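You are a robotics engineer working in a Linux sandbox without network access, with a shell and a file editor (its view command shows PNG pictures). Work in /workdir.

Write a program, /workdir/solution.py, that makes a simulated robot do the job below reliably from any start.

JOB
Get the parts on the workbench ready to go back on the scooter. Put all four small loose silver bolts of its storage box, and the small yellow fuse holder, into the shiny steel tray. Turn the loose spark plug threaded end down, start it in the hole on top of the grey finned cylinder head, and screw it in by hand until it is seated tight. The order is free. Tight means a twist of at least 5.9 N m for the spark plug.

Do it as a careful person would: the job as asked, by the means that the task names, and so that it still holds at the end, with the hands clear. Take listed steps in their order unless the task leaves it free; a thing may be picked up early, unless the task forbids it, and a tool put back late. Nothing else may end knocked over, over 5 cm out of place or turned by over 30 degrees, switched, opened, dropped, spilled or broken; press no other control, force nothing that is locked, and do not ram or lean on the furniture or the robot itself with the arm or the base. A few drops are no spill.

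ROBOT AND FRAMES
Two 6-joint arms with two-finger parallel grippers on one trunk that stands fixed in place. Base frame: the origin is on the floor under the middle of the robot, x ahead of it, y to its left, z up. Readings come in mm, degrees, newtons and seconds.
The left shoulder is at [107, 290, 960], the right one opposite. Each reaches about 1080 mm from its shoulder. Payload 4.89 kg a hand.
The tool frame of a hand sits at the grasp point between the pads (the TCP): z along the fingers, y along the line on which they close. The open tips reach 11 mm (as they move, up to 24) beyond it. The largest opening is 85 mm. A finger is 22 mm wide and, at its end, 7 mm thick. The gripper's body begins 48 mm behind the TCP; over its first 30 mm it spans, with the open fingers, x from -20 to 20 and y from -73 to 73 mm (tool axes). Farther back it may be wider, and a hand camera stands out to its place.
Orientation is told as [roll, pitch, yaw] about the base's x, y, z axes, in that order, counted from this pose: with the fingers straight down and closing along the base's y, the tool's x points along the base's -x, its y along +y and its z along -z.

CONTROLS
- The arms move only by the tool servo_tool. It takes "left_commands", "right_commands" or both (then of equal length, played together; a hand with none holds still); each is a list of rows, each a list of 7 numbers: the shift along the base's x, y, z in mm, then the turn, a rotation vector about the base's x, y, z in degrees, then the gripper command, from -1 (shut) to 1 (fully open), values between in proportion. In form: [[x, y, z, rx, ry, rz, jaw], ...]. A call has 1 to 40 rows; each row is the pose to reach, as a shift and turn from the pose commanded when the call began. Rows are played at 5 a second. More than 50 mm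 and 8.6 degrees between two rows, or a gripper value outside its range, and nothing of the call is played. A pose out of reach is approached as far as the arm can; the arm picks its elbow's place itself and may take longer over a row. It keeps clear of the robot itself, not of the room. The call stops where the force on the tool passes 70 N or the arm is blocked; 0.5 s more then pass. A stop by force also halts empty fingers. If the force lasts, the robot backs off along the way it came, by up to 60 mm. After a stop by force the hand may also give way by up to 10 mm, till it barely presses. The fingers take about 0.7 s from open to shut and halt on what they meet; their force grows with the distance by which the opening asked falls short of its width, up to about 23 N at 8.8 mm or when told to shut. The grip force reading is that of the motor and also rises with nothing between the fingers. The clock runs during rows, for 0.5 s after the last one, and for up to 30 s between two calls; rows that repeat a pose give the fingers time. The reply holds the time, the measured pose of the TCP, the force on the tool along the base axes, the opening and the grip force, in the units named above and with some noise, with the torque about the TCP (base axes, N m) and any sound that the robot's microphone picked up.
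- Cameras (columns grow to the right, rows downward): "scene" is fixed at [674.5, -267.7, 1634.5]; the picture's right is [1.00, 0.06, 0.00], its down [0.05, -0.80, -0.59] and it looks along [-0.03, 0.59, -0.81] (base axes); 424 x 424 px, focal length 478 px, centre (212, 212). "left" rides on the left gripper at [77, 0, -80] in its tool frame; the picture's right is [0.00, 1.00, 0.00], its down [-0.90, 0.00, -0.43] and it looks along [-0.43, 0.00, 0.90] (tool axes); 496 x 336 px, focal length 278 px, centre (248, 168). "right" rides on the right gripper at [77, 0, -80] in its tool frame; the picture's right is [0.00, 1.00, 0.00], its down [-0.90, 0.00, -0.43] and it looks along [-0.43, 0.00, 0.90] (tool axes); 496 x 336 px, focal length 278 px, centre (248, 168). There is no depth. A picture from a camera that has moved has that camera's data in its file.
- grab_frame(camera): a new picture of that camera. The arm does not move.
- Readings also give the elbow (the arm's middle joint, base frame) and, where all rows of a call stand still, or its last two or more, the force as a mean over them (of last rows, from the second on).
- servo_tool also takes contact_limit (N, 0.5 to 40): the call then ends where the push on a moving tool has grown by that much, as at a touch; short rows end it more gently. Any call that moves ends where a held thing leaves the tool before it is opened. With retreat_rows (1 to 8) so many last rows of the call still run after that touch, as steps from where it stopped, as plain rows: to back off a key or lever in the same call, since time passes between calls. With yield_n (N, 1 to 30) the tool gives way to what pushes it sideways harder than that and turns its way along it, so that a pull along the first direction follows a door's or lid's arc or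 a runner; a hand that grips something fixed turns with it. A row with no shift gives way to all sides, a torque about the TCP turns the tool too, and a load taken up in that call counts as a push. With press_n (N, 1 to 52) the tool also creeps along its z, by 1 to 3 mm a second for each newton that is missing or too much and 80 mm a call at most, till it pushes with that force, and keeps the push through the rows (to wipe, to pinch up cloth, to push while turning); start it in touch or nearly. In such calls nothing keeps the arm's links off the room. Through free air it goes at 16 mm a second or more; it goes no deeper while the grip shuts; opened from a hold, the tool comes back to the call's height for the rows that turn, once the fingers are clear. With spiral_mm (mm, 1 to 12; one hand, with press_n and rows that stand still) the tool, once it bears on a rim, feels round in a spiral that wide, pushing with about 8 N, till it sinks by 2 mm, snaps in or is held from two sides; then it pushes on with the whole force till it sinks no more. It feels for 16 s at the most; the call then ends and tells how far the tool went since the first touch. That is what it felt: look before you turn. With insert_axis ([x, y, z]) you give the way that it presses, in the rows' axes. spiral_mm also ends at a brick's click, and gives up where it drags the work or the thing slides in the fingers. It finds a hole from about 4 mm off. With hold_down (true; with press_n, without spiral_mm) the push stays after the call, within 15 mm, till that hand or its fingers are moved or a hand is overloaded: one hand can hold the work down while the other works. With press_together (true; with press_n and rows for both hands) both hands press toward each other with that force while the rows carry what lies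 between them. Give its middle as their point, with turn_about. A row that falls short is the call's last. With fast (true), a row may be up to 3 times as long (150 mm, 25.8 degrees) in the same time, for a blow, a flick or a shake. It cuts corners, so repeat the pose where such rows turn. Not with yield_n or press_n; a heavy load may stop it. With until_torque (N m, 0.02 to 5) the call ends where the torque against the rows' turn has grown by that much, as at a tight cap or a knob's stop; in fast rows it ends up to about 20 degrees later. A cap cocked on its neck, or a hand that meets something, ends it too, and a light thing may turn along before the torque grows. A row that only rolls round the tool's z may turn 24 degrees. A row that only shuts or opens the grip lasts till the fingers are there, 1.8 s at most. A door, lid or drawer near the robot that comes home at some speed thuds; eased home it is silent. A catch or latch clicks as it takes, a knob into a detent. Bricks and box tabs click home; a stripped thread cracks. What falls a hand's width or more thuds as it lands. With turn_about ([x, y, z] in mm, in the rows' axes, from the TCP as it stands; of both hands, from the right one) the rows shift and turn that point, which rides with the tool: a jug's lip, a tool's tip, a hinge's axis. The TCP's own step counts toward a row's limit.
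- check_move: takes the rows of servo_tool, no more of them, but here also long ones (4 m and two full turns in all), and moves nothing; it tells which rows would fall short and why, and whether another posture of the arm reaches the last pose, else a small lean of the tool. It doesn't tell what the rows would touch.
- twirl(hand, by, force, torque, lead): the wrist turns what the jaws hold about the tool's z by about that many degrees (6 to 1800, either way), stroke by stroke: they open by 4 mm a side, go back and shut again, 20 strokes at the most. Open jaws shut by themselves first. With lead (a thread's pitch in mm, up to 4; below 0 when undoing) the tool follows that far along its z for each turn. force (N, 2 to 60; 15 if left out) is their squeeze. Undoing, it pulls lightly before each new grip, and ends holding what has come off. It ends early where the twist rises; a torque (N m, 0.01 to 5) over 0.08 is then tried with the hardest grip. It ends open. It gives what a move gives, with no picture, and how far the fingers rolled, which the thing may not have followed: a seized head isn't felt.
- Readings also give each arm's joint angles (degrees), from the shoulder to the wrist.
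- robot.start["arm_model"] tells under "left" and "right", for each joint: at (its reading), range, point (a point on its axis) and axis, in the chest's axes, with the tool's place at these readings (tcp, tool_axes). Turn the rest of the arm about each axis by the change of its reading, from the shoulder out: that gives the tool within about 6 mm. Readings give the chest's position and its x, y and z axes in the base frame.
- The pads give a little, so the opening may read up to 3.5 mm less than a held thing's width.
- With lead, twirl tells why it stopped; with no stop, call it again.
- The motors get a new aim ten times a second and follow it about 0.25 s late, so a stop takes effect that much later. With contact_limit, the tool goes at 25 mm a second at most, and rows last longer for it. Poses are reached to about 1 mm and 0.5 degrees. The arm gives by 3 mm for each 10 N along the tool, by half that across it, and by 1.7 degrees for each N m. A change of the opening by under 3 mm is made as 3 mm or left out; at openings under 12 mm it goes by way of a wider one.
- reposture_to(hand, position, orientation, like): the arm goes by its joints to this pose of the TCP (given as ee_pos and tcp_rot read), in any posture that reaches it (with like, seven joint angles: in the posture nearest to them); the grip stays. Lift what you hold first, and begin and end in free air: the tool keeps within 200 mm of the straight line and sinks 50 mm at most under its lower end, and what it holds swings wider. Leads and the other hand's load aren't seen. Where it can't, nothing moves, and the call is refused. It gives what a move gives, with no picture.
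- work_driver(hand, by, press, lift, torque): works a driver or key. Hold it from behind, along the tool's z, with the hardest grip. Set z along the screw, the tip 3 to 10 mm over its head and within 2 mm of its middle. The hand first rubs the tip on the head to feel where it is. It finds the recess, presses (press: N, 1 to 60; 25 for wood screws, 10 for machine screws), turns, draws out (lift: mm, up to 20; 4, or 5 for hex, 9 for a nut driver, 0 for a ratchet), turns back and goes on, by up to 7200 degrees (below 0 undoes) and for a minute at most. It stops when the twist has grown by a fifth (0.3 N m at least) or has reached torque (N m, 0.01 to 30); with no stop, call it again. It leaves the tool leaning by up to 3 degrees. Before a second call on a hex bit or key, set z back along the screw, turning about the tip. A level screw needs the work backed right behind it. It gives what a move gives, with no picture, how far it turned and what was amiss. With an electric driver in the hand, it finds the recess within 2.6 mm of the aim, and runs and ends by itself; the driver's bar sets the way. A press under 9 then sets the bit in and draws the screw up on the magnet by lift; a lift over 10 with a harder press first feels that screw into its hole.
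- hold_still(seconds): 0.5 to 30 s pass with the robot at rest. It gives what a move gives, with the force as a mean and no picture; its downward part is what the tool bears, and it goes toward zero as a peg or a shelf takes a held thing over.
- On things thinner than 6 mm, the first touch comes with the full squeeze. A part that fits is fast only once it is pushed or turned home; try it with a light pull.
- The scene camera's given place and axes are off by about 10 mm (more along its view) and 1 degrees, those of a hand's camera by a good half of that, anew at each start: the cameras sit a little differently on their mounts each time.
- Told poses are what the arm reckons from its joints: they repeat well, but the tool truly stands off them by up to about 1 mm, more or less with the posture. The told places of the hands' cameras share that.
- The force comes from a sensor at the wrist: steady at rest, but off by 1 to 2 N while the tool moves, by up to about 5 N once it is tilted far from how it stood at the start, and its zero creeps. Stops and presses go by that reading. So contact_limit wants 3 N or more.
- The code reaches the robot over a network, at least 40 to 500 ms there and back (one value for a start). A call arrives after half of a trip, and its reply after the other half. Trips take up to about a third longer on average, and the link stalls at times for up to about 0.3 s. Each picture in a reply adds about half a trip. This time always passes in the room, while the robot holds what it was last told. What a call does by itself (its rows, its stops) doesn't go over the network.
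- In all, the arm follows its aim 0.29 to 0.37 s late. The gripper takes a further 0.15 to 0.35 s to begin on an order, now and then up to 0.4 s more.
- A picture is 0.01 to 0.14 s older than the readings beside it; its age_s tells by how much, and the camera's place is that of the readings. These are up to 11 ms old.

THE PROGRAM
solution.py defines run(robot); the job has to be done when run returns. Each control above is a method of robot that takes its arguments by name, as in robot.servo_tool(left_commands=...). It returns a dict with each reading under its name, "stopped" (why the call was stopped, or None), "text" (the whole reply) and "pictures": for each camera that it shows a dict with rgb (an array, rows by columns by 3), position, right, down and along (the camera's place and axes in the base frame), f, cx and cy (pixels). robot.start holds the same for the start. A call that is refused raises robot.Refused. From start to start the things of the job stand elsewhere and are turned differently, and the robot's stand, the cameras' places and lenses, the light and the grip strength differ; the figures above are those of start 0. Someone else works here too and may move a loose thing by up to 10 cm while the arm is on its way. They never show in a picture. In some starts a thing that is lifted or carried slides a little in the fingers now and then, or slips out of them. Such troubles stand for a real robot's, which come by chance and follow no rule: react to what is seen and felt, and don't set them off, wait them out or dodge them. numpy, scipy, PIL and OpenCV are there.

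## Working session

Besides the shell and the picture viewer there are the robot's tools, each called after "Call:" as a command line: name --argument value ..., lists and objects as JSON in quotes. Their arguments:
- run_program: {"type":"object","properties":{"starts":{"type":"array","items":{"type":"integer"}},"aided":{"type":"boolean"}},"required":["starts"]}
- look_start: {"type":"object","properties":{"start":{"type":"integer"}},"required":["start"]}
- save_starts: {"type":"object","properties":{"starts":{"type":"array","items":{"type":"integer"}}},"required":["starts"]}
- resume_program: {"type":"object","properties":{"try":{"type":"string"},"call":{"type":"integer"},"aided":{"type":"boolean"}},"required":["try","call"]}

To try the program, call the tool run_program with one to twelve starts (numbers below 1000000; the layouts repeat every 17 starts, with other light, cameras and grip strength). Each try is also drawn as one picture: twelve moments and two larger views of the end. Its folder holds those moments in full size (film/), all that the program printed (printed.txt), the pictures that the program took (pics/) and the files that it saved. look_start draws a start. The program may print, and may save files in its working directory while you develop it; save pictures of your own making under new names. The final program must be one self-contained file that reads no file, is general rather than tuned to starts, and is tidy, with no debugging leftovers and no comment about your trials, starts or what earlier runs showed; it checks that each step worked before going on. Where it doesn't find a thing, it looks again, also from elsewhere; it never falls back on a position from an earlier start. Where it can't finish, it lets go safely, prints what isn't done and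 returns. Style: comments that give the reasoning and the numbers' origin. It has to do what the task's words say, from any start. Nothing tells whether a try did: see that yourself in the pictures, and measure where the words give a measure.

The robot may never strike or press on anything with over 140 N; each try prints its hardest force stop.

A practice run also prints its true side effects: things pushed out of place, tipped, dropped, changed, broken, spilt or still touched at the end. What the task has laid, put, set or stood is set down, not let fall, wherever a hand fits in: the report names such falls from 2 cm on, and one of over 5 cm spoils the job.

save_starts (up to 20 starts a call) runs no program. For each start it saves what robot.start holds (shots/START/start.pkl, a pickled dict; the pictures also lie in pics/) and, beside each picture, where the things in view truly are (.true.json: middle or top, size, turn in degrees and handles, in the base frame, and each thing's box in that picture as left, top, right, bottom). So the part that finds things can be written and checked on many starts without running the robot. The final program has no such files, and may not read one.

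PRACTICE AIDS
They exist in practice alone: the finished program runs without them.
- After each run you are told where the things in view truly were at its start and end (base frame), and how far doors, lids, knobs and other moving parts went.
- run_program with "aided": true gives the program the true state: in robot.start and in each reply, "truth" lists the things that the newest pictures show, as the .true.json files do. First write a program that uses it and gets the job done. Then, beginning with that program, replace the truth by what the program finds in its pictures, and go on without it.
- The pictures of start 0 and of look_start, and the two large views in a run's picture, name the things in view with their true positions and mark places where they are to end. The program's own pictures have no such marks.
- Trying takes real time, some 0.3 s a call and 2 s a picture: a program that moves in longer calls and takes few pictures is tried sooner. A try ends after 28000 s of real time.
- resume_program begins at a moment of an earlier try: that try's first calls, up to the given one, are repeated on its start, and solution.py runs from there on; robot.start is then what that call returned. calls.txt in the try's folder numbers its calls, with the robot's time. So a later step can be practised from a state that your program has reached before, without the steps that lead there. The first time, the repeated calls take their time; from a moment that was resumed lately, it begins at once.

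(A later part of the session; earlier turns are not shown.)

```bash
cd /workdir && cat src/d_room.py src/e_work.py
```

```text
from c_find import *


def block(x, y, z, step):
    """Points that fill a box, at most step apart."""
    spans = [np.linspace(low, high, int(np.ceil((high - low) / step)) + 1) for low, high in (x, y, z)]
    return np.stack(np.meshgrid(*spans), axis=-1).reshape(-1, 3)


def tip_length(opening):
    """How far the finger tips reach beyond the TCP: they swing forward on an arc as they shut."""
    return np.interp(opening, [0, 30, 60, 85], [24.5, 23.5, 19, 11])


def hand_points(opening):
    """Points on the gripper, its camera and the wrist, in tool axes."""
    tip, gap = tip_length(opening), opening / 2
    # Each slice of a finger: how far behind the tip, half its width, its outer side.
    slices = (0, 11, gap + 7), (10, 11, gap + 9), (22, 11, gap + 16), (36, 14, gap + 25), (55, 20, 50 + gap / 2), (85, 20, 73)
    finger = np.vstack([block((-half, half), (gap, outer), (tip - back,) * 2, 8 + back / 4) for back, half, outer in slices])
    camera = block((52, 102), (-27, 27), (-105, -55), 26)
    wrist = [radius * heading(angle) + z * UP for z, radius in ((-90, 42), (-150, 45), (-210, 60), (-280, 75)) for angle in range(0, 360, 30)]
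    return np.vstack([finger, finger * [1, -1, 1], camera, wrist])


# What the known things take up: regions in the axes of their shapes, each with its height. The first holds all the others.
BODIES = {"head": [(both(box(-90, 90, 97), box(-116, 116, 50)), 0),
                   (box(-76, 76, 96), 24), (box(-90, 90, 36), 80), (box(-56, 56, 56), 100)],
          "tray": [(rim(-60, 8), 0), (rim(-12, -5), 12), (rim(-5, 0), 26)],
          "spanner": [(both(box(-86, 86, 19), box(-86, -59, 98)), 0), (both(box(-78, 78, 11), box(-78, -67, 90)), 24)],
          "plug": [(box(-39, 39, 15), 0), (box(-33, 33, 9), 18)],
          "fuse": [(box(-24, 52, 15), 0), (box(-18, 46, 9), 14)],
          "bolt": [(ring(0, 17), 0), (ring(0, 10), 22)],
          "standing plug": [(ring(0, 12), 165)],
          "standing spanner": [(ring(0, 92), 256)]}


class Room:
    """How high things stand on the bench. A place is empty wherever a camera sees bare wood behind it."""

    LEVELS = np.array([1, 8, 16, 24, 32, 44, 58, 72, 86, 100, 125, 150, 190, 260])

    def __init__(self, views, bench, marks):
        self.patch, self.bench = Patch([630, 0, bench], (480, 840), 3), bench
        self.xy = self.patch.points()[..., :2]
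        standing = self.outline(Chart(views, self.patch), marks)
        self.insets, self.carved = self.distances(standing), np.zeros(standing.shape)
        # A ray that passes the bench's edge tells nothing, unless it meets a floor that looks like the wood.
        ends = [view.lift(np.dstack(np.indices(view.clear.shape)[::-1]), bench) for view in views]
        woods = [np.float32(np.dstack([wooden(view.tones), self.inset(end) > 0])) for view, end in zip(views, ends)]
        for level, above in zip(self.LEVELS, np.r_[self.LEVELS[1:], 260]):
            drawn = [view.draw(self.layer(level), wood, farthest=700) for view, wood in zip(views, woods)]
            shown = sum(ok * (wood.max(axis=-1) > 0.5) for wood, ok in drawn)
            bare = sum(ok * (wood[..., 0] > 0.5) for wood, ok in drawn)
            # Metal may mirror the wood in one view, so a third of them, or three, have to agree.
            standing = standing & (bare < np.clip(shown / 3, 1, 3))
            if level == self.LEVELS[0]:
                standing = ndimage.binary_opening(standing & (shown > 0), np.ones((2, 2)))
            self.carved[standing] = above
        self.carved = ndimage.grey_closing(self.carved, 5)      # brown labels and the like carve narrow holes
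        self.bulky = ndimage.binary_opening(self.carved > 44, iterations=4)      # wider than a bolt
        self.carved[self.flat(views) & (self.carved > 32)] = 32
        self.things, self.ways = [], None

    def layer(self, level):
        return Patch(at(self.patch.middle, self.bench + level), self.patch.half * self.patch.scale, self.patch.scale)

    def flat(self, views):
        """Where the views show one pattern on a level under 30 mm. A wide, low thing hides much wood and so seems tall."""
        patterns, agreement = [blur(view.tones[..., 0], 1) - blur(view.tones[..., 0], 4) for view in views], 0
        for level in 14, 20, 26:
            drawn, shown = map(np.array, zip(*[view.draw(self.layer(level), pattern) for view, pattern in zip(views, patterns)]))
            others = shown.sum(axis=0) - 1
            total, power = (drawn * shown).sum(axis=0), (drawn ** 2 * shown).sum(axis=0)
            # The outline is left out, and plain surfaces count for little: the foot of a tall thing would agree too.
            weight = ndimage.binary_erosion(self.carved > level, iterations=4) & (others > 1)
            agreement = np.maximum(agreement, blur((total ** 2 - power) * weight, 7) / (blur(power * others * weight, 7) + 0.004))
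        return agreement > 0.36

    def outline(self, chart, marks):
        """The bench top: the hull of the well lit wood that has marks at its level. The floor may be as brown."""
        labels, _ = ndimage.label(ndimage.binary_opening(chart.seen & wooden(chart.tones) & (chart.light > -0.4), iterations=2))
        counts = np.bincount(labels[self.cells(marks)])
        wood = np.isin(labels, np.flatnonzero(counts > len(marks) / 20)) & (labels > 0)
        hull = cv2.convexHull(np.argwhere(wood)[:, ::-1].astype(np.int32))
        return ndimage.binary_erosion(cv2.fillConvexPoly(np.zeros(wood.shape, np.uint8), hull, 1), iterations=2)

    def cells(self, points):
        pixels = np.clip(np.round(self.patch.pixel(points)).astype(int), 0, np.subtract(self.patch.size, 1))
        return pixels[..., 1], pixels[..., 0]

    def distances(self, region):
        """How far each cell lies within the region; below 0 outside it."""
        within = lambda cells: np.minimum(cv2.distanceTransform(cells.astype(np.uint8), cv2.DIST_L2, 5), 40)
        return (within(region) - within(~region) - 0.5) * self.patch.scale

    def inset(self, points):
        """How far points lie within the bench's edge."""
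        return self.insets[self.cells(points)]

    def on_top(self, points):
        return self.inset(points) > -15                         # a thing may jut out over the edge

    def put(self, kind, found):
        """Enters a known thing; its true outline replaces the carved one."""
        own = inside(found, BODIES[kind][0][0], self.xy) & (~self.bulky | (kind in ("head", "tray")))
        self.carved[own], self.bulky[own] = 0, False
        self.things.append((kind, found))
        self.ways = None

    def take(self, found):
        self.things = [thing for thing in self.things if thing[1] is not found]
        self.ways = None

    def all(self, kind):
        return [found for name, found in self.things if name == kind]

    def vacant(self, points):
        """Where a small part may lie: on the bench, and neither within a known thing nor within a bulky one."""
        taken = [inside(found, BODIES[kind][0][0], points) for kind, found in self.things if kind != "bolt"]
        return self.on_top(points) & ~self.bulky[self.cells(points)] & ~np.any(taken, axis=0)

    def height(self):
        known = [inside(found, region, self.xy) * height for kind, found in self.things for region, height in BODIES[kind]]
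        return np.max([self.carved, *known], axis=0)

    def clearance(self, points):
        """The least sideways room between the points and what stands higher than they are; below 0 inside a thing."""
        if self.ways is None:
            height = self.height()
            self.ways = np.array([self.distances(height <= level) for level in self.LEVELS])
        levels = np.maximum(np.searchsorted(self.LEVELS, points[..., 2] - self.bench, side="right") - 1, 0)
        return float(self.ways[(levels, *self.cells(points))].min())
from d_room import *
from itertools import product

CAMERA, SIGHT = np.array([77.0, 0.0, -80.0]), unit([-0.43, 0.0, 0.90])      # a hand camera's place and axis in tool axes
SHAPES = {"tray": TRAY, "spanner": SPANNER, "fuse": FUSE, "plug": PLUG}
# The least score at which a shape counts as seen. A long T-wrench looks much like the spanner.
SURE = {"head": 0.7, "tray": 0.7, "spanner": 0.9, "fuse": 0.7, "plug": 0.7}

# One way to do something: what speaks against it (in mm of room), the arm, the fingers' opening and the tool's poses.
Option = namedtuple("Option", "cost arm opening poses")


class Workplace:
    """The two arms, of which one works while the other is parked, and what is known of the bench."""

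    # The left camera's stations for a survey: x, y, the tool's yaw, and the angle by which the view slants forward.
    # They show each spot in reach three times or so; the turned ones show how high things are and the camera's errors.
    STATIONS = ((420, 430, 0, 8), (210, 200, 0, 25), (420, 130, 0, 8), (540, 130, 0, 25), (620, 260, -75, 25), (690, 150, 0, 28),
                (730, 430, 0, 28), (560, 430, 0, 25), (660, 400, 70, 25), (780, 330, 150, 5), (620, 60, 90, 20))

    def __init__(self, robot):
        self.robot = robot
        self.arms = [Arm(robot, "left"), Arm(robot, "right")]
        self.cameras = {arm: Camera() for arm in self.arms}
        self.chest = robot.start["chest position"][2]
        self.arm = self.room = self.bench = self.marks = None
        self.origin = None              # the pose at which the load was taken up
        self.fixed = {}                 # the head and what stands on it, by kind
        self.sought = dict(SHAPES)      # the loose things, but for those that are where they are to end
        self.surveys = 0

    def see(self):
        arm = self.arm
        arm.rest()                                              # a picture is older than the readings beside it
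        picture = self.robot.grab_frame(camera=arm.side)["pictures"][arm.side]
        return View(picture, self.cameras[arm], arm.width)

    def park(self, arm):
        """Beside the robot, over shoulder height and out of the other arm's way."""
        self.arm, pose = arm, ([350, np.copysign(480, arm.chain.base[1]), self.chest + 190], TOOL_DOWN)
        arm.go(*pose) if self.room is None else self.travel(*pose)
        self.arm = None

    def use(self, arm):
        if self.arm not in (None, arm):
            self.park(self.arm)
        self.arm = arm

    def nearest(self, *points):
        """The arms, first the one that has less far to reach."""
        return sorted(self.arms, key=lambda arm: max(np.linalg.norm((p - arm.chain.base)[:2]) for p in points))

    def near(self, points):
        """Whether an arm can take a thing there, with its fingers leaning out."""
        return np.min([np.linalg.norm((points - arm.chain.base)[..., :2], axis=-1) for arm in self.arms], axis=0) < 1030

    def sweep(self):
        """Pictures of all that the arms reach, from 240 mm over the shoulders; each new sweep takes them from elsewhere."""
        views, shift = [], min(self.surveys, 1) * 50 * heading(140 * self.surveys)
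        for arm in sorted(self.arms, key=lambda arm: arm is not self.arm):
            self.use(arm)
            self.park(arm)
            self.use(arm)
            arm.opening, sign = 85, np.sign(arm.chain.base[1])
            for x, y, yaw, slant in self.STATIONS:
                R = attitude(sign * yaw, (slant - 25.5) * heading(sign * yaw))
                p = [x, sign * y, self.chest + 240] + shift - R @ CAMERA
                if arm.reaches((p, R)):
                    arm.go(p, R, within=np.inf)                 # any place near the station will do
                    views.append(self.see())
        self.surveys += 1
        return views

    def survey(self):
        """Looks over the whole bench and enters in a new room what it finds."""
        if self.room is None:
            for arm in self.arms:
                self.park(arm)
        views = self.sweep()
        if self.bench is None:
            for camera in self.cameras.values():
                camera.learn_wood([view for view in views if view.camera is camera])
            self.bench, self.marks = calibrate(views, rough_level(views, self.chest - np.arange(60, 340, 10)))
        room = self.room = Room(views, self.bench, self.marks)
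        corners = room.xy[(room.insets > 0) & (np.linalg.norm(room.xy, axis=-1) < 1150)]
        middle, half = at((corners.min(axis=0) + corners.max(axis=0)) / 2, self.bench), np.ptp(corners, axis=0) / 2 + 15
        if "head" not in self.fixed:                            # it is bolted down, and the plug will hide its hole
            hole = find(views, HOLE, middle, half, room.on_top)
            if hole.score > SURE["head"]:
                self.fixed["head"] = hole._replace(yaw=find(views, BOARD, at(hole.point, self.bench), 6).yaw)
        for kind, found in self.fixed.items():
            room.put(kind, found)
        small = lambda points: room.vacant(points) & self.near(points)
        for kind, shape in self.sought.items():
            found = find(views, shape, middle, half, room.on_top if shape.radius > 60 else small)
            if found.score > SURE[kind]:
                room.put(kind, found)
        for bolt in find_bolts(views, self.bench + 9, room.inset):
            if bolt.score > 0.5 and small(bolt.point):
                room.put("bolt", bolt)

    def known(self, kind):
        """The surest thing of this kind in the room."""
        if not self.room.all(kind):
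            raise Trouble(f"no {kind} is to be seen")
        return max(self.room.all(kind), key=lambda found: found.score)

    def fix(self, kind, point):
        """Notes a thing that stands on the head, or with None that it is gone."""
        self.room.take(self.fixed.pop(kind, None))
        if point is not None:
            self.fixed[kind] = Found(1, point, 0)
            self.room.put(kind, self.fixed[kind])

    def choose(self, options, enough=10, least=-6):
        """The best option within reach; its arm is then in use. Room counts up to enough; the map is good to about 6 mm."""
        rated = []
        for option in options:
            hand = hand_points(option.opening)
            room = min(self.room.clearance(p + hand @ R.T) for p, R in option.poses)
            if room >= least:
                rated.append((option.cost - min(room, enough), option))
        for _, option in sorted(rated, key=lambda r: r[0]):
            if option.arm.reaches(*option.poses):
                self.use(option.arm)
                if not option.arm.hindered(*option.poses):
                    return option
        return None

    def travel(self, p, R):
        """Up, across and down, as low as is clear: what slips out then does not fall far."""
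        arm, goal = self.arm, (np.asarray(p, float), R)
        points = np.vstack([hand_points(arm.opening), hand_points(arm.width)] + ([] if arm.load is None else [arm.load]))
        overs, beside = ((25, 5), 12) if arm.load is None else ((6,), 8)
        q = arm.chain.route(arm.q, (arm.p, arm.R), goal, step=100)[1]
        ends = [] if q is None else [(pose, arm.chain.ceiling(qk, *pose)) for qk, pose in ((arm.q, (arm.p, arm.R)), (q, goal))]
        best, most = None, -6
        for over, z in product(overs if ends else (), np.arange(min(arm.p[2], p[2]), self.bench + 420, 10)):
            # Where the arm is too stretched to rise any farther, it draws in by as much as it has yet to rise.
            (up, out), (down, back) = [[(at(pk, np.clip(z, pk[2], top)) + rise * (UP + unit(at(arm.chain.base - pk, 0))), Rk)
                                        for rise in (0, max(z - top, 0))] for (pk, Rk), top in ends]
            poses = arm.path([up, out, back, down, goal], step=15)
            if poses:
                swept = np.array([pk + points @ Rk.T for leg in poses[1:4] for pk, Rk in leg]) - over * UP
                room = self.room.clearance(swept) if swept[..., 2].min() > self.bench + 8 else -np.inf
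                if room > most:
                    best, most = [up, out, back, down, goal], room
                if room > beside:
                    break
        if best is None:
            raise Trouble(f"the {arm.side} arm has no clear way to {np.round(p)}")
        for pose in best:
            if np.linalg.norm(pose[0] - arm.p) > 1 or np.linalg.norm(rotvec(pose[1] @ arm.R.T)) > 0.5:
                arm.go(*pose)

    def look(self, point, distance, yaw):
        """A picture with the point in its middle, taken with the fingers open and about at this yaw."""
        arm, outward = self.arm, unit(at(point - self.arm.chain.base, 0))
        options = []
        for farther, lean, off in product((0, 50, 100), (0, 20, 35), (0, 30, -30, 70, -70, 120, -120)):
            R = attitude(yaw + off, lean * outward)
            p = point - R @ ((distance + farther) * SIGHT + CAMERA)
            options.append(Option(farther / 20 + lean / 10 + abs(off) / 30, arm, 85, [(p - 25 * UP, R), (p, R)]))
        option = self.choose(options, enough=15, least=12)
        if option is None:
            raise Trouble(f"the {arm.side} arm finds no place to look at {np.round(point)}")
        self.travel(*option.poses[-1])
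        if arm.width < 80:
            arm.grip(85)
        return self.see()

    def examine(self, kind, guess):
        """Finds a thing from close by, also if someone has moved it by up to 10 cm, and enters it anew."""
        arm, room = self.arm, self.room
        near, last = 200 if kind in ("bolt", "fuse", "plug") else 300, guess
        outward = bearing(guess.point - arm.chain.base)
        yaw = outward if guess.yaw is None else outward + wrap(guess.yaw - outward, 180)
        room.take(guess)
        for distance, off in (near, 0), (near + 120, 0), (near, 90), (near, -90), (near, 0):
            room.put(kind, last)
            try:
                view = self.look(last.point, distance, yaw + off)
            finally:
                room.take(last)
            if kind == "bolt":
                spots = grey_spots(Chart([view], Patch(last.point, 135, 0.6)), room.inset)
                # One that lies where another is known to lie is that other one.
                bolts = [spot for spot in spots if room.vacant(spot.point)
                         and all(np.linalg.norm(spot.point - other.point) > 8 for other in room.all(kind))]
                found = min(bolts, key=lambda b: np.linalg.norm(b.point - last.point), default=None)
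            else:
                found = find([view], SHAPES[kind], last.point - SHAPES[kind].height * UP, 115)
                found = found if found.score > SURE[kind] else None
            if found and distance == near and np.linalg.norm(found.point - last.point) < 25:
                room.put(kind, found)
                return found
            last = found or last
        raise Trouble(f"the {kind} is not to be seen near {np.round(guess.point)}")

    def pick(self, option, widths, load, deeper=0):
        """Closes the fingers at the option's pose; load is the points of the thing, in the base frame.

        The lower finger of a rolled hand rises as it closes, so the hand may then go deeper by so many mm.
        """
        self.use(option.arm)
        arm, (p, R) = option.arm, option.poses[0]
        arm.opening = option.opening
        self.travel(p + 28 * UP, R)
        arm.go(p + 28 * UP, R, within=0.6)
        if arm.feel(p, R, step=4) and arm.p[2] > p[2] + 3:
            arm.go(p + 40 * UP, R)
            raise Trouble(f"the fingers met something {arm.p[2] - p[2]:.0f} mm over {np.round(p)}")
        if deeper:
            arm.grip(widths[1])
            arm.feel(p + deeper * R[:, 2], R, step=1)
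        width = arm.grip(0)
        if not widths[0] < width < widths[1]:
            arm.grip(option.opening)
            arm.go(p + 40 * UP, R)
            raise Trouble(f"the fingers closed to {width:.0f} mm at {np.round(p)}")
        arm.load, self.origin = (load - arm.p) @ arm.R, (arm.p, arm.R)
        # Something may overhang the thing, as the head's ports do: then it is first drawn out sideways.
        points = arm.p + 3 * UP + np.vstack([hand_points(width), arm.load]) @ arm.R.T
        shifts = [np.zeros(3)] + [18 * heading(angle) for angle in range(0, 360, 30)]
        shift = max(shifts, key=lambda shift: min(self.room.clearance(points + shift), 5))
        if shift.any():
            arm.go(arm.p + 3 * UP, R)
            arm.go(arm.p + shift, R)

    def set_down(self, p, R, early=6):
        """Lowers the load till it touches, at p or up to early mm higher, and lets go; tells whether it did."""
        arm = self.arm
        self.travel(p + 22 * UP, R)
        touched = arm.feel(p + 8 * UP, R, step=4) or arm.feel(p - 6 * UP, R)
        if not touched or arm.p[2] > p[2] + early:
            arm.go(p + 30 * UP, R)
            return False
        arm.go(arm.p + 1.5 * UP, R)                             # takes the push off, or the thing springs out
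        arm.load = None
        arm.grip(arm.width + 13)
        arm.go(arm.p + 45 * UP, R)
        return True

    def let_go(self):
        """After a trouble: what the hand still holds goes back to where it lay, or else down onto what is there."""
        arm = self.arm
        if arm is None or arm.load is None:
            return
        p, R = self.origin
        try:
            if self.set_down(p, R, early=22):
                return
        except Trouble as trouble:
            print(f"While laying down: {trouble}")
        if arm.load is not None:
            arm.load = None
            arm.feel(at(arm.p, p[2] - 10), arm.R, step=4)
            arm.grip(arm.width + 13)
            arm.move(arm.p + 45 * UP, arm.R)


def persist(work, step, *arguments, tries=5):
    """Does a step. After a trouble the hand lets go, the bench is looked over anew and the step is begun again."""
    for left in reversed(range(tries)):
        try:
            return step(work, *arguments)
        except Trouble as trouble:
            print(f"Trouble: {trouble}")
            work.let_go()
            if not left:
                raise
            work.survey()
```

```bash
cd /workdir && cat src/f_parts.py src/g_plug.py
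```

```text
from e_work import *

# Places in the tray's axes, far enough apart and from its walls for the open fingers. The first is for the fuse holder.
SLOTS = {"fuse": [(21, 18), (21, 0)], "bolt": [(-42, 18), (-42, -18), (42, -18), (0, -18), (-21, 0), (21, -8)]}
TRAY_FLOOR = 4


def from_above(point, R, floor):
    """The tool's place that has the shut finger tips over the point, with their lowest corner 2 mm over the floor."""
    return at(point, floor + 2 + 11 * abs(R[2, 0]) + 12 * abs(R[2, 1])) - tip_length(12) * R[:, 2]


def grips(arm, part, floor, openings, skews):
    """Ways to take a lying part from above: across it, or askew, leaning or less open where a neighbour is in the way."""
    outward = bearing(part.point - arm.chain.base)
    axis = outward if part.yaw is None else part.yaw
    for opening, skew, back, lean in product(openings, skews, (0, 180), (0, 15, -15, 30, -30)):
        yaw = axis + skew + back
        R = attitude(yaw, lean * heading(yaw))
        cost = (openings[0] - opening) / 3 + abs(lean) / 6 + abs(wrap(yaw - outward)) / 200
        yield Option(cost + (0 if part.yaw is None else abs(skew) / 8), arm, opening, [(from_above(part.point, R, floor), R)])


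def stow(work, kind, guess, slots, layout):
    """Takes one small part and sets it down in the first of the slots that is free; layout tells the tray's ends apart."""
    room, tray = work.room, work.known("tray")
    along = layout + wrap(tray.yaw - layout, 180)
    arm, part = work.arm, work.examine(kind, guess)
    room.take(part)
    if kind == "fuse":
        # It is held by its yellow half, 20 mm from its middle; the pads turn it square to them.
        spot, ahead = part._replace(point=part.point - 6 * heading(part.yaw)), 20
        option = work.choose(grips(arm, spot, work.bench, (38, 30), (0, 8, -8)))
        outline = block((-12, 52), (-9, 9), (0, 12), 10)
    else:
        spot, ahead = part, 0
        option = work.choose(grips(arm, spot, work.bench, (36, 27), range(-75, 91, 15)))
        outline = block((-9, 9), (-9, 9), (0, 21), 10)
    if option is None:
        raise Trouble(f"the fingers have no room at the {kind}")
    axis = bearing(option.poses[0][1][:, 1]) + 90
    axis += 180 * (abs(wrap(axis - (part.yaw or 0))) > 90)
    try:
        work.pick(option, (4, 25), at(spot.point, work.bench) + outline @ turn(axis * UP).T)
    except Trouble:
        room.put(kind, part._replace(score=0.9 * guess.score))  # so the others come first
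        raise
    # The part keeps its level: the tool only turns about the upright, to lay it along or across the tray.
    offset, R = work.origin[0] - at(spot.point, work.bench) - ahead * heading(axis), work.origin[1]
    # If a part that has slipped blocks all free slots, this one may lie on top of it.
    for early, (u, v) in product((6, 18), slots):
        options = []
        for yaw in (0, 180) if kind == "fuse" else (0, 90, 180, 270):
            spin = wrap(along + yaw - axis)
            place = at(tray.point + u * heading(along) + v * heading(along + 90), work.bench + TRAY_FLOOR)
            options.append(Option(abs(spin) / 100, arm, arm.width + 13, [(place + turn(spin * UP) @ offset, turn(spin * UP) @ R)]))
        option = work.choose(options)
        if option and work.set_down(*option.poses[0], early):
            slots.remove((u, v))
            break
    else:
        raise Trouble(f"the {kind} finds no place in the tray")
    # The tray is loose too: see that it is still under the place.
    tips = option.poses[0][0] + 24 * option.poses[0][1][:, 2]
    if not inside(work.examine("tray", tray), rim(-60, -8), tips):
        raise Trouble(f"the {kind} was set down beside the tray")


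def stow_all(work, kind, wanted, layout):
    """Puts so many parts of one kind into the tray; returns how many are left."""
    slots, slipped_in, troubles, vain, tray_seen = list(SLOTS[kind]), 0, 0, 0, False
    while wanted and troubles < 10 and vain < 3:
        try:
            if not (work.room.all(kind) and work.room.all("tray")):
                # What slipped out over the tray, and is not on the bench when that is looked over again, lies in the tray.
                if vain and wanted <= slipped_in and work.room.all("tray"):
                    return 0
                vain += 1
                work.survey()
                continue
            # Far from the tray, a spot is more likely to be the tip of some tool; and there are only so many.
            tray = work.known("tray")
            parts = sorted(work.room.all(kind), key=lambda part: np.linalg.norm(part.point - tray.point) / 3000 - part.score)
            part = parts[0]
            for other in parts[wanted + max(vain - 1, 0):]:
                work.room.take(other)
            work.use(work.nearest(part.point, tray.point)[0])
            if not tray_seen:
                work.examine("tray", tray)
            stow(work, kind, part, slots, layout)
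            wanted, vain, tray_seen = wanted - 1, 0, True
        except Trouble as trouble:
            print(f"With the {kind}: {trouble}")
            troubles, tray_seen = troubles + 1, False
            work.let_go()
            if isinstance(trouble, Lost):
                slipped_in += inside(work.known("tray"), rim(-60, 15), work.arm.p)
                vain = 1
                work.survey()
    return wanted


def tidy_up(work):
    """Puts the fuse holder into the tray, as its metal tab would pass for a bolt, and then the bolts. Returns what is not done."""
    layout = persist(work, lambda work: work.known("tray").yaw)
    left = {"fuse holder": stow_all(work, "fuse", 1, layout)}
    if not left["fuse holder"]:
        del work.sought["fuse"]
    left["bolts"] = stow_all(work, "bolt", 4, layout)
    return [f"{name} not in the tray: {count}" for name, count in left.items() if count]
from f_parts import *
from functools import partial

# The plug, measured from its threaded end: thread to 19 mm, hexagon to 30.5, ceramic to 58, terminal to 66.
PLUG_LENGTH, THREAD_LENGTH, PITCH = 66, 19, 1.0
PLUG_OUTLINE = block((-33, 33), (-8, 8), (0, 16), 9)
# The thread takes from 1.5 mm off, so spots 2 mm apart leave no gap. The first axis is the one that is less well known.
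SPOTS = [(0, 0), (2, 0), (-2, 0), (1, 1.8), (-1, -1.8), (-1, 1.8), (1, -1.8), (4, 0), (-4, 0)]


# How a rod sits in the fingers: its axes (the first runs toward its foot) and its foot, both in tool axes.
Hold = namedtuple("Hold", "axes foot")


def as_held(work, axes, foot):
    """The hold on a rod that lay so when it was gripped. The pads have centred it."""
    p, R = work.origin
    return Hold(R.T @ axes, (foot - p) @ R * [1, 0, 1])


def upright(hold, point, yaw):
    """The pose that stands the rod with its foot on the point, the fingers leaning toward yaw."""
    R = turn((yaw + 180) * UP) @ turn([0, 90, 0]) @ hold.axes.T
    return point - R @ hold.foot, R


def yaw_of(hold, R):
    """The yaw of an upright pose."""
    return bearing((R @ hold.axes)[:, 1]) + 90


def locate_hole(work):
    """Views from three sides cancel what is left of the camera's errors."""
    guess = work.known("head").point
    work.use(work.nearest(guess)[0])
    outward = bearing(guess - work.arm.chain.base)
    hole, miss = sight_hole([work.look(guess, 180, outward + off) for off in (120, 0, -120)], guess)
    if miss > 3 or abs(hole[2] - guess[2]) > 8:
        raise Trouble("the views of the hole do not agree")
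    return at(hole, guess[2])


def slanted_grips(work, plug, hole):
    """The ceramic between fingers that lean 45 degrees toward the thread: a quarter turn of the wrist then stands the plug up."""
    along = heading(plug.yaw)
    R = attitude(plug.yaw + 180, 45 * along)
    # The axis is 8 mm high; 3 mm more keep the lower corner of the fingers off the bench.
    p = at(plug.point, work.bench + 11) - 11 * along - 20 * R[:, 2]
    for arm in work.arms:
        outward = bearing(hole - arm.chain.base)
        poses = [(p, R), (p + 120 * UP, R), (hole + 80 * UP, attitude(outward, 45 * heading(outward)))]
        yield Option(np.linalg.norm(hole - arm.chain.base) / 100, arm, 30, poses)


def lay_plug_out(work, plug, hole):
    """Takes the plug from above and lays it on a free stretch of the bench, where the slanted grip works."""
    room, arm = work.room, work.nearest(plug.point, hole)[0]
    hexagon = plug._replace(point=plug.point + 8 * heading(plug.yaw))
    grip = work.choose(grips(arm, hexagon, work.bench, (36, 28), (0,)))
    if grip is None:
        raise Trouble("the fingers have no room at the plug")
    (p, R), options = grip.poses[0], []
    for place, off in product(room.patch.points()[::10, ::10][room.insets[::10, ::10] > 60], (-40, 40)):
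        yaw = bearing(place - arm.chain.base) + off
        spin = turn((yaw - plug.yaw) * UP)
        slanted = next(o for o in slanted_grips(work, Found(1, place, yaw), hole) if o.arm is arm)
        poses = [(place + spin @ (p - at(plug.point, work.bench)), spin @ R)] + slanted.poses[:2]
        options.append(Option(np.linalg.norm(place - plug.point) / 10, arm, 36, poses))
    # The plug's ends stand out 30 mm beyond the fingers.
    place = work.choose(options, enough=45, least=35)
    if place is None:
        raise Trouble("the bench has no free place for the plug")
    work.pick(grip, (9, 21), at(plug.point, work.bench) + PLUG_OUTLINE @ turn(plug.yaw * UP).T)
    q, S = place.poses[0]
    if not work.set_down(q, S):
        raise Trouble("the plug does not come to lie")
    spin = S @ R.T
    laid = Found(1, q + spin @ (plug.point - p), plug.yaw + bearing(spin[:, 0]))
    room.put("plug", laid)
    return laid


def start_thread(work, hole, hold):
    """Sets the held plug on the hole and turns it, spot after spot, till a light pull finds it fast."""
    arm = work.arm
    outward, twist = bearing(hole - arm.chain.base), 40
    stand, foot = partial(upright, hold), hold.foot
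    option = work.choose(Option(abs(off) / 15, arm, 30, [stand(hole + height * UP, outward + off + turned) for height, turned in
                                                         ((25, twist / 2), (0, twist / 2), (0, -twist / 2))]) for off in range(-90, 91, 15))
    if option is None:
        raise Trouble("the hand has no room at the hole")
    yaw = yaw_of(hold, option.poses[0][1])
    work.travel(*option.poses[0])
    for along, across in SPOTS:
        spot = hole + along * heading(yaw) + across * heading(yaw + 90)
        arm.go(*stand(spot + 5 * UP, yaw), within=0.4)
        arm.rest()
        free = arm.force[2]
        if not arm.feel(*stand(spot - 6 * UP, yaw), step=1.5):
            break
        arm.play([[0, 0, -2.5, 0, 0, 0]] * 3)
        arm.play([[0, 0, 0, 0, 0, -min(angle, twist)] for angle in range(5, twist + 11, 5)], turn_about=(arm.R @ foot).tolist())
        low = (arm.p + arm.R @ foot)[2]
        # The arm gives way, so it is raised bit by bit, till either the plug comes up or it pulls back.
        for _ in range(6):
            arm.play([[0, 0, 3, 0, 0, 0]] * 3)
            if arm.force[2] < free - 4.5:
                return True
            if (arm.p + arm.R @ foot)[2] > low + 3:
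                break
    arm.go(*option.poses[0])
    return False


def start_plug(work):
    """Takes the plug from the bench, starts it in its hole and lets go. Returns the hole's place."""
    plug, hole = work.known("plug"), locate_hole(work)
    for _ in range(3):
        plug = work.examine("plug", plug)
        work.room.take(plug)
        option = work.choose(slanted_grips(work, plug, hole), least=2)
        if option:
            break
        plug = lay_plug_out(work, plug, hole)
    else:
        raise Trouble("the plug lies where it cannot be taken")
    arm, axes = option.arm, turn(plug.yaw * UP)
    work.pick(option, (8, 13), at(plug.point, work.bench) + PLUG_OUTLINE @ axes.T)
    if not start_thread(work, hole, as_held(work, axes, at(plug.point, work.bench + 8) + 33 * axes[:, 0])):
        raise Trouble("the plug's thread does not take")
    arm.load = None
    arm.play([[0, 0, -3, 0, 0, 0]])                             # takes the pull off
    arm.grip(32)
    del work.sought["plug"]
    work.fix("standing plug", hole)
    arm.go(arm.p - 45 * arm.R[:, 2], arm.R)
    return hole


def plug_top(arm, centre, R):
    """The height of the plug's terminal, felt with the shut fingers."""
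    above = centre + (PLUG_LENGTH + tip_length(0) + 8) * UP
    arm.go(above, R)
    arm.grip(0)
    if not arm.feel(above - (THREAD_LENGTH + 14) * UP, R):
        raise Trouble("the plug does not stand in its hole")
    top = arm.p[2] - tip_length(0)
    arm.go(above, R)
    arm.grip(28)
    return top


def roll(arm, angle, **options):
    """Turns the upright tool about its axis, in the longest rows that are allowed for that."""
    n = int(np.ceil(abs(angle) / 23.5))
    return arm.play([[0, 0, 0, 0, 0, angle * k / n] for k in range(1, n + 1)], **options)


def find_corners(arm):
    """Turns the shut fingers on, over the seated hexagon, whose corners force them 2 mm apart every 60 degrees.

    Returns the direction of two of these corners, or None if the plug turns along.
    """
    yaws, widths = [], []
    for _ in range(12):
        roll(arm, -5)
        yaws.append(np.radians(yaw_and_lean(arm.R)[0]))
        widths.append(arm.width)
    waves = np.column_stack([np.cos(6 * np.array(yaws)), np.sin(6 * np.array(yaws)), np.ones(len(yaws))])
    fit = np.linalg.lstsq(waves, widths, rcond=None)[0]
    if np.hypot(*fit[:2]) < 0.7 or np.std(waves @ fit - widths) > 0.35:
        return None
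    return bearing(fit) / 6 + 90                                # the fingers close across the tool's yaw


def run_down(work, hole):
    """Screws the started plug in with the fingers till it sits. Returns its axis and the direction of two of its corners."""
    arm, centre, stroke = work.nearest(hole)[0], hole.copy(), 300
    work.use(arm)
    outward = bearing(hole - arm.chain.base)
    work.travel(hole + 115 * UP, attitude(outward))
    # The wrist's last joint goes 175 degrees to either side, so the strokes are laid evenly about its middle.
    first = outward - arm.q[5] * np.sign(arm.chain.forward(arm.q)[3][5, 2]) + stroke / 2
    R = attitude(first)
    for _ in range(4):
        depth = hole[2] + PLUG_LENGTH - plug_top(arm, centre, R)
        for _ in range(12):
            # The tips are 3.5 mm over the hexagon's lower edge: that keeps them off the boss when the plug is down.
            arm.go(at(centre, hole[2] - min(depth, THREAD_LENGTH) + 22.5 + tip_length(16)), R, within=1.5)
            if not 14 < arm.grip(0) < 20:
                raise Trouble(f"the fingers closed to {arm.width:.0f} mm on the plug's hexagon")
            # The plug has pushed the hand onto its axis, in the direction in which the fingers close.
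            centre += arm.R[:, 1] * ((arm.p - centre) @ arm.R[:, 1]) * [1, 1, 0]
            # The free thread takes 0.08 N m; the weakest grip slips over the corners at about 0.25.
            seated = roll(arm, -stroke, until_torque=0.17)
            centre += arm.R[:, 1] * ((arm.p - centre) @ arm.R[:, 1]) * [1, 1, 0]
            turned = (first - yaw_and_lean(arm.R)[0] + 20) % 360 - 20
            depth += PITCH * turned / 360
            arm.grip(28)
            roll(arm, turned)
            if seated:
                arm.grip(0)
                corners = find_corners(arm)
                arm.grip(28)
                if corners is not None:
                    depth = hole[2] + PLUG_LENGTH - plug_top(arm, centre, R)
                    if depth < THREAD_LENGTH - 4:
                        raise Trouble(f"the plug binds {depth:.0f} mm down its thread of {THREAD_LENGTH}")
                    return centre, corners
    raise Trouble("the plug turns but does not come to its seat")
```

```bash
cd /workdir && cat src/h_spanner.py src/i_job.py; cat devtail.txt; cat build.py
```

```text
from g_plug import *

# The spanner, from its middle: the socket's mouth at 77.5 mm, the T bar at -72.5. It lies with the socket raised by 4 degrees.
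SPANNER_OUTLINE = np.vstack([block((5, 77.5), (-11, 11), (-11, 11), 12), block((-78, 5), (-6, 6), (-6, 6), 12),
                             block((-78, -67), (-90, 90), (-5, 5), 12)])
MOUTH, BAR = 77.5, -72.5
TIGHT, AIM = 5.9, 7.2                   # N m: what is asked, and that with a margin for the sensor and the socket's drag


def lying(work, spanner):
    """The axes and the middle of the spanner as it lies on the bench."""
    return turn(spanner.yaw * UP) @ turn([0, -4.4, 0]), at(spanner.point, work.bench + 10.6)


def shaft_grips(work, spanner, home, arms):
    """The shaft, near the centre of weight, between fingers that lean toward the socket; the same hold must reach its home.

    The shaft has twelve flats and rolls off its edges, so the hand is rolled by 15 degrees to meet two flats.
    """
    for arm, lean, rolled in product(arms, (28, 35, 20), (15, -15)):
        poses = []
        for axes, middle in lying(work, spanner), lying(work, home):
            R, p = axes @ turn([rolled, 0, 0]) @ attitude(180, (lean - 4.4, 0, 0)), middle - 14 * axes[:, 0]
            # The finger tips go as deep as they can, their lowest corner 1.5 mm over the bench.
            p = p + R[:, 2] * ((p + hand_points(24) @ R.T)[:, 2].min() - work.bench - 1.5) / -R[2, 2]
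            poses += [(p, R), (p + 60 * UP, R)]
        yield Option(abs(lean - 28) / 4, arm, 24, poses)


def take_spanner(work, home):
    room, spanner = work.room, work.known("spanner")
    room.take(spanner)
    option = work.choose(shaft_grips(work, spanner, home, work.arms))
    room.put("spanner", spanner)
    if option:
        spanner = work.examine("spanner", spanner)
        room.take(spanner)
        option = work.choose(shaft_grips(work, spanner, home, [work.arm]))
    if option is None:
        raise Trouble("the spanner lies where it cannot be taken")
    axes, middle = lying(work, spanner)
    work.pick(option, (9, 15), middle + SPANNER_OUTLINE @ axes.T, deeper=2.5)
    return as_held(work, axes, middle + MOUTH * axes[:, 0])


def lay_spanner(work, hold, home):
    """Lays the spanner down as it lay at first, but up to 15 mm farther from its neighbours."""
    arm, (axes, middle) = work.arm, lying(work, home)
    R = axes @ hold.axes.T
    p = middle + MOUTH * axes[:, 0] - R @ hold.foot
    points = p + np.vstack([hand_points(25), arm.load]) @ R.T
    shifts = [shift for shift in [np.zeros(3)] + [15 * heading(angle) for angle in range(0, 360, 30)] if arm.reaches((p + shift, R))]
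    shift = max(shifts, key=lambda shift: min(work.room.clearance(points + shift), 18), default=None)
    if shift is None or not work.set_down(p + shift, R, early=10):
        raise Trouble("the spanner does not come to lie in its place")
    work.room.put("spanner", home._replace(point=home.point + shift))


def fit_socket(work, hold, centre, corners):
    """Lowers the socket over the plug, its T bar along the hexagon's corners, and lets go. Returns the hold's yaw."""
    arm, options = work.arm, []
    for yaw in corners + np.arange(30, 360, 60):
        # The hand has to get there again when the spanner has turned by some 20 degrees.
        poses = [upright(hold, centre + height * UP, yaw - turned) for turned, height in ((0, 62), (0, 0), (25, 0), (25, 62))]
        options.append(Option(abs(wrap(yaw - 10 - bearing(centre - arm.chain.base))) / 15, arm, 40, poses))
    option = work.choose(options)
    if option is None:
        raise Trouble("the hand has no room to set the spanner on the plug")
    (above, R), mouth = option.poses[0], lambda: arm.p + arm.R @ hold.foot - centre
    work.travel(above, R)
    arm.go(above, R, within=0.7)
    arm.feel(above - 68 * UP, R, step=3, limit=5)
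    # The mouth may land on the terminal, 47 mm over the boss, or on the ceramic, 39; from the collar down, 17, it is guided.
    for _ in range(3):
        if mouth()[2] > 20:
            arm.play([np.zeros(6)] * 2, press_n=6, insert_axis=[0, 0, -1], spiral_mm=6)
    # Over the plug, and not beside it, the socket is held from both sides.
    arm.play([[0, 0, 3, 0, 0, 0]])
    across, forces = unit(np.cross(arm.R[:, 2], UP)), []
    for shift in 5, -10, 5:
        arm.play([np.r_[shift * across, 0, 0, 0]] * 3)
        forces.append(arm.force @ across)
    if mouth()[2] > 28 or np.linalg.norm(mouth()[:2]) > 8 or forces[1] - forces[0] < 1.8:
        arm.move(at(arm.p, above[2]), arm.R)
        raise Trouble("the socket does not go over the plug")
    # If it still stands on the hexagon's corners, it sinks by its own weight once it is turned.
    yaw, arm.load = yaw_of(hold, arm.R), None
    arm.grip(40)
    work.fix("standing spanner", centre)
    arm.go(arm.p - 70 * arm.R[:, 2], arm.R)
    return yaw


def lever(work, centre, yaw):
    """Turns the T bar with the flanks of the open fingers, as a pure couple. Returns the twist reached and the spanner's new yaw."""
    middle, options = centre + (MOUTH - BAR - 2) * UP, []
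    for arm, lean, back in product(work.arms, (0, 6, 12), (0, 180)):
        # The fingers start 45 degrees off the bar and meet it at 20; the plug is tight some 15 degrees later.
        R = attitude(yaw + back + 45, lean * heading(bearing(centre - arm.chain.base) + 30))
        poses = [(middle + 45 * UP, R), (middle + 45 * UP, turn(-85 * UP) @ R)]
        options.append(Option(lean + np.linalg.norm(centre - arm.chain.base) / 100, arm, 85, poses))
    option = work.choose(options)
    if option is None:
        raise Trouble("no arm reaches the spanner's T bar")
    arm, (above, R) = option.arm, option.poses[0]
    arm.opening = 85
    work.travel(above, R)
    arm.go(above, R, within=1)
    if arm.feel(middle, R, step=5):
        arm.go(above, R)
        raise Trouble("the fingers do not get past the T bar")
    arm.rest()
    free, twist, asked = arm.moment[2], 0.0, 0
    while twist < AIM and asked < 80:
        # Arm and seat together take up at most 0.6 N m for each degree that is asked.
        step = np.clip((AIM - twist) / 0.6, 0.8, 6)
        if arm.play([[0, 0, 0, 0, 0, -step / 2]] + [[0, 0, 0, 0, 0, -step]] * 3):
            break
        twist, asked = arm.moment[2] - free, asked + step
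    yaw += min(wrap(bearing(arm.R[:, 1]) - bearing(R[:, 1])) + 25, 0)
    arm.play([[0, 0, 0, 0, 0, 3 * k] for k in range(1, 10)])
    arm.move(above, R)
    return twist, yaw


def pull_spanner(work, arm, hold, centre, yaw):
    """Takes the spanner off the plug with the same hold as before, so that it will lie on the same side."""
    work.use(arm)
    p, R = upright(hold, centre, yaw)
    arm.opening = 40
    work.travel(p - 130 * R[:, 2], R)
    arm.go(p - 40 * R[:, 2], R, within=1)
    arm.feel(p, R, step=8, limit=5)
    if 9 < arm.grip(0) < 15:
        arm.load = hold.foot + (SPANNER_OUTLINE - [MOUTH, 0, 0]) @ hold.axes.T
        if not arm.feel(p + 62 * UP, R, step=3, limit=20):
            return work.fix("standing spanner", None)
    arm.load = None
    arm.grip(40)
    arm.go(arm.p - 130 * R[:, 2], R)
    raise Trouble("the spanner does not come off the plug")


class Tightening:
    """The fingers slip over the hexagon at about 0.5 N m, so the last few degrees are turned with the hand spanner."""

    def __init__(self, centre, corners):
        self.centre, self.corners = centre, corners
        self.twist = 0.0
        self.home = None                # where the spanner lay at first
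        self.standing = None            # the arm, hold and yaw with which it was left on the plug

    def advance(self, work):
        """Goes on from wherever the spanner is, till the plug is tight and the spanner back in its place."""
        if work.room.all("spanner") or not self.standing:
            spanner, self.standing = work.known("spanner"), None
            self.home = self.home or spanner
            work.fix("standing spanner", None)
            # Half of the 5 cm and 30 degrees by which it may be out of place.
            if self.twist >= TIGHT and np.linalg.norm(spanner.point - self.home.point) < 25 and abs(wrap(spanner.yaw - self.home.yaw)) < 15:
                return
            hold = take_spanner(work, self.home)
            if self.twist < TIGHT:
                self.standing = work.arm, hold, fit_socket(work, hold, self.centre, self.corners)
        if self.standing:
            arm, hold, yaw = self.standing
            for _ in range(3):
                if self.twist < AIM:
                    twist, yaw = lever(work, self.centre, yaw)
                    self.twist, self.standing, self.corners = max(twist, self.twist), (arm, hold, yaw), yaw + 90
            pull_spanner(work, arm, hold, self.centre, yaw)
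            self.standing = None
        lay_spanner(work, hold, self.home)
        if self.twist < TIGHT:
            raise Trouble(f"the twist rose to {self.twist:.1f} N m only")
from h_spanner import *


def fit_plug(work):
    """Starts the plug, screws it down with the fingers and tightens it. Returns what is not done."""
    undone, last = "the plug is not started in its hole", None
    try:
        hole = persist(work, start_plug)
        undone = "the plug is not screwed down"
        last = Tightening(*persist(work, run_down, hole, tries=2))
        undone = "the plug is not tight"
        persist(work, last.advance)
    except Trouble:
        return ["the spanner is not back in its place" if last and last.twist >= TIGHT else undone]
    print(f"The plug is tight with {last.twist:.1f} N m.")
    return []


def run(robot):
    work, undone = Workplace(robot), []
    try:
        work.survey()
        # The plug comes first: should it slip out and land in the tray, that is still empty.
        undone += fit_plug(work)
        undone += tidy_up(work)
        if work.arm:
            work.park(work.arm)
    except (Trouble, robot.Refused) as trouble:
        undone.append(f"the rest of the job, as {trouble}")
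    print("Not done: " + "; ".join(undone) if undone else "The job is done.")


# ---- dev only
import sys; sys.path.insert(0,'/workdir')
from devlog import Spy,log,trace,short,traceback,truth
class _G:
    def __getattr__(s,k): return globals()[k]
    def __setattr__(s,k,v): globals()[k]=v
trace(Workplace,'examine','pick','set_down','let_go')
trace(_G(),'sight_hole','plug_top','find_corners','start_thread','lay_plug_out','fit_socket','lever','pull_spanner','lay_spanner','stow','tidy_up','run_down')
_survey=Workplace.survey
def _s(w):
    _survey(w); log('survey',w.bench,[(k,short(f)) for k,f in w.room.things])
Workplace.survey=_s
_run,_print=run,print
def print(*a): log('PRINT',*a); _print(*a)
def run(robot):
    try: _run(Spy(robot))
    except Exception: log(traceback.format_exc()); raise
    log('END')
"""python build.py [dev]: joins src/*.py into solution.py (final) or writes the logging driver"""
import glob,re,sys
parts=[open(p).read() for p in sorted(glob.glob('/workdir/src/[a-z]_*.py'))]
body=[re.sub(r'^(from|import) .*\n','',s,flags=re.M).strip('\n') for s in parts]
text=open('/workdir/src/head.txt').read()+'\n'+'\n\n\n'.join(body)+'\n'
open('/workdir/final.py','w').write(text)
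if sys.argv[1:]==['dev']: text+=open('/workdir/devtail.txt').read()
open('/workdir/solution.py','w').write(text)
```

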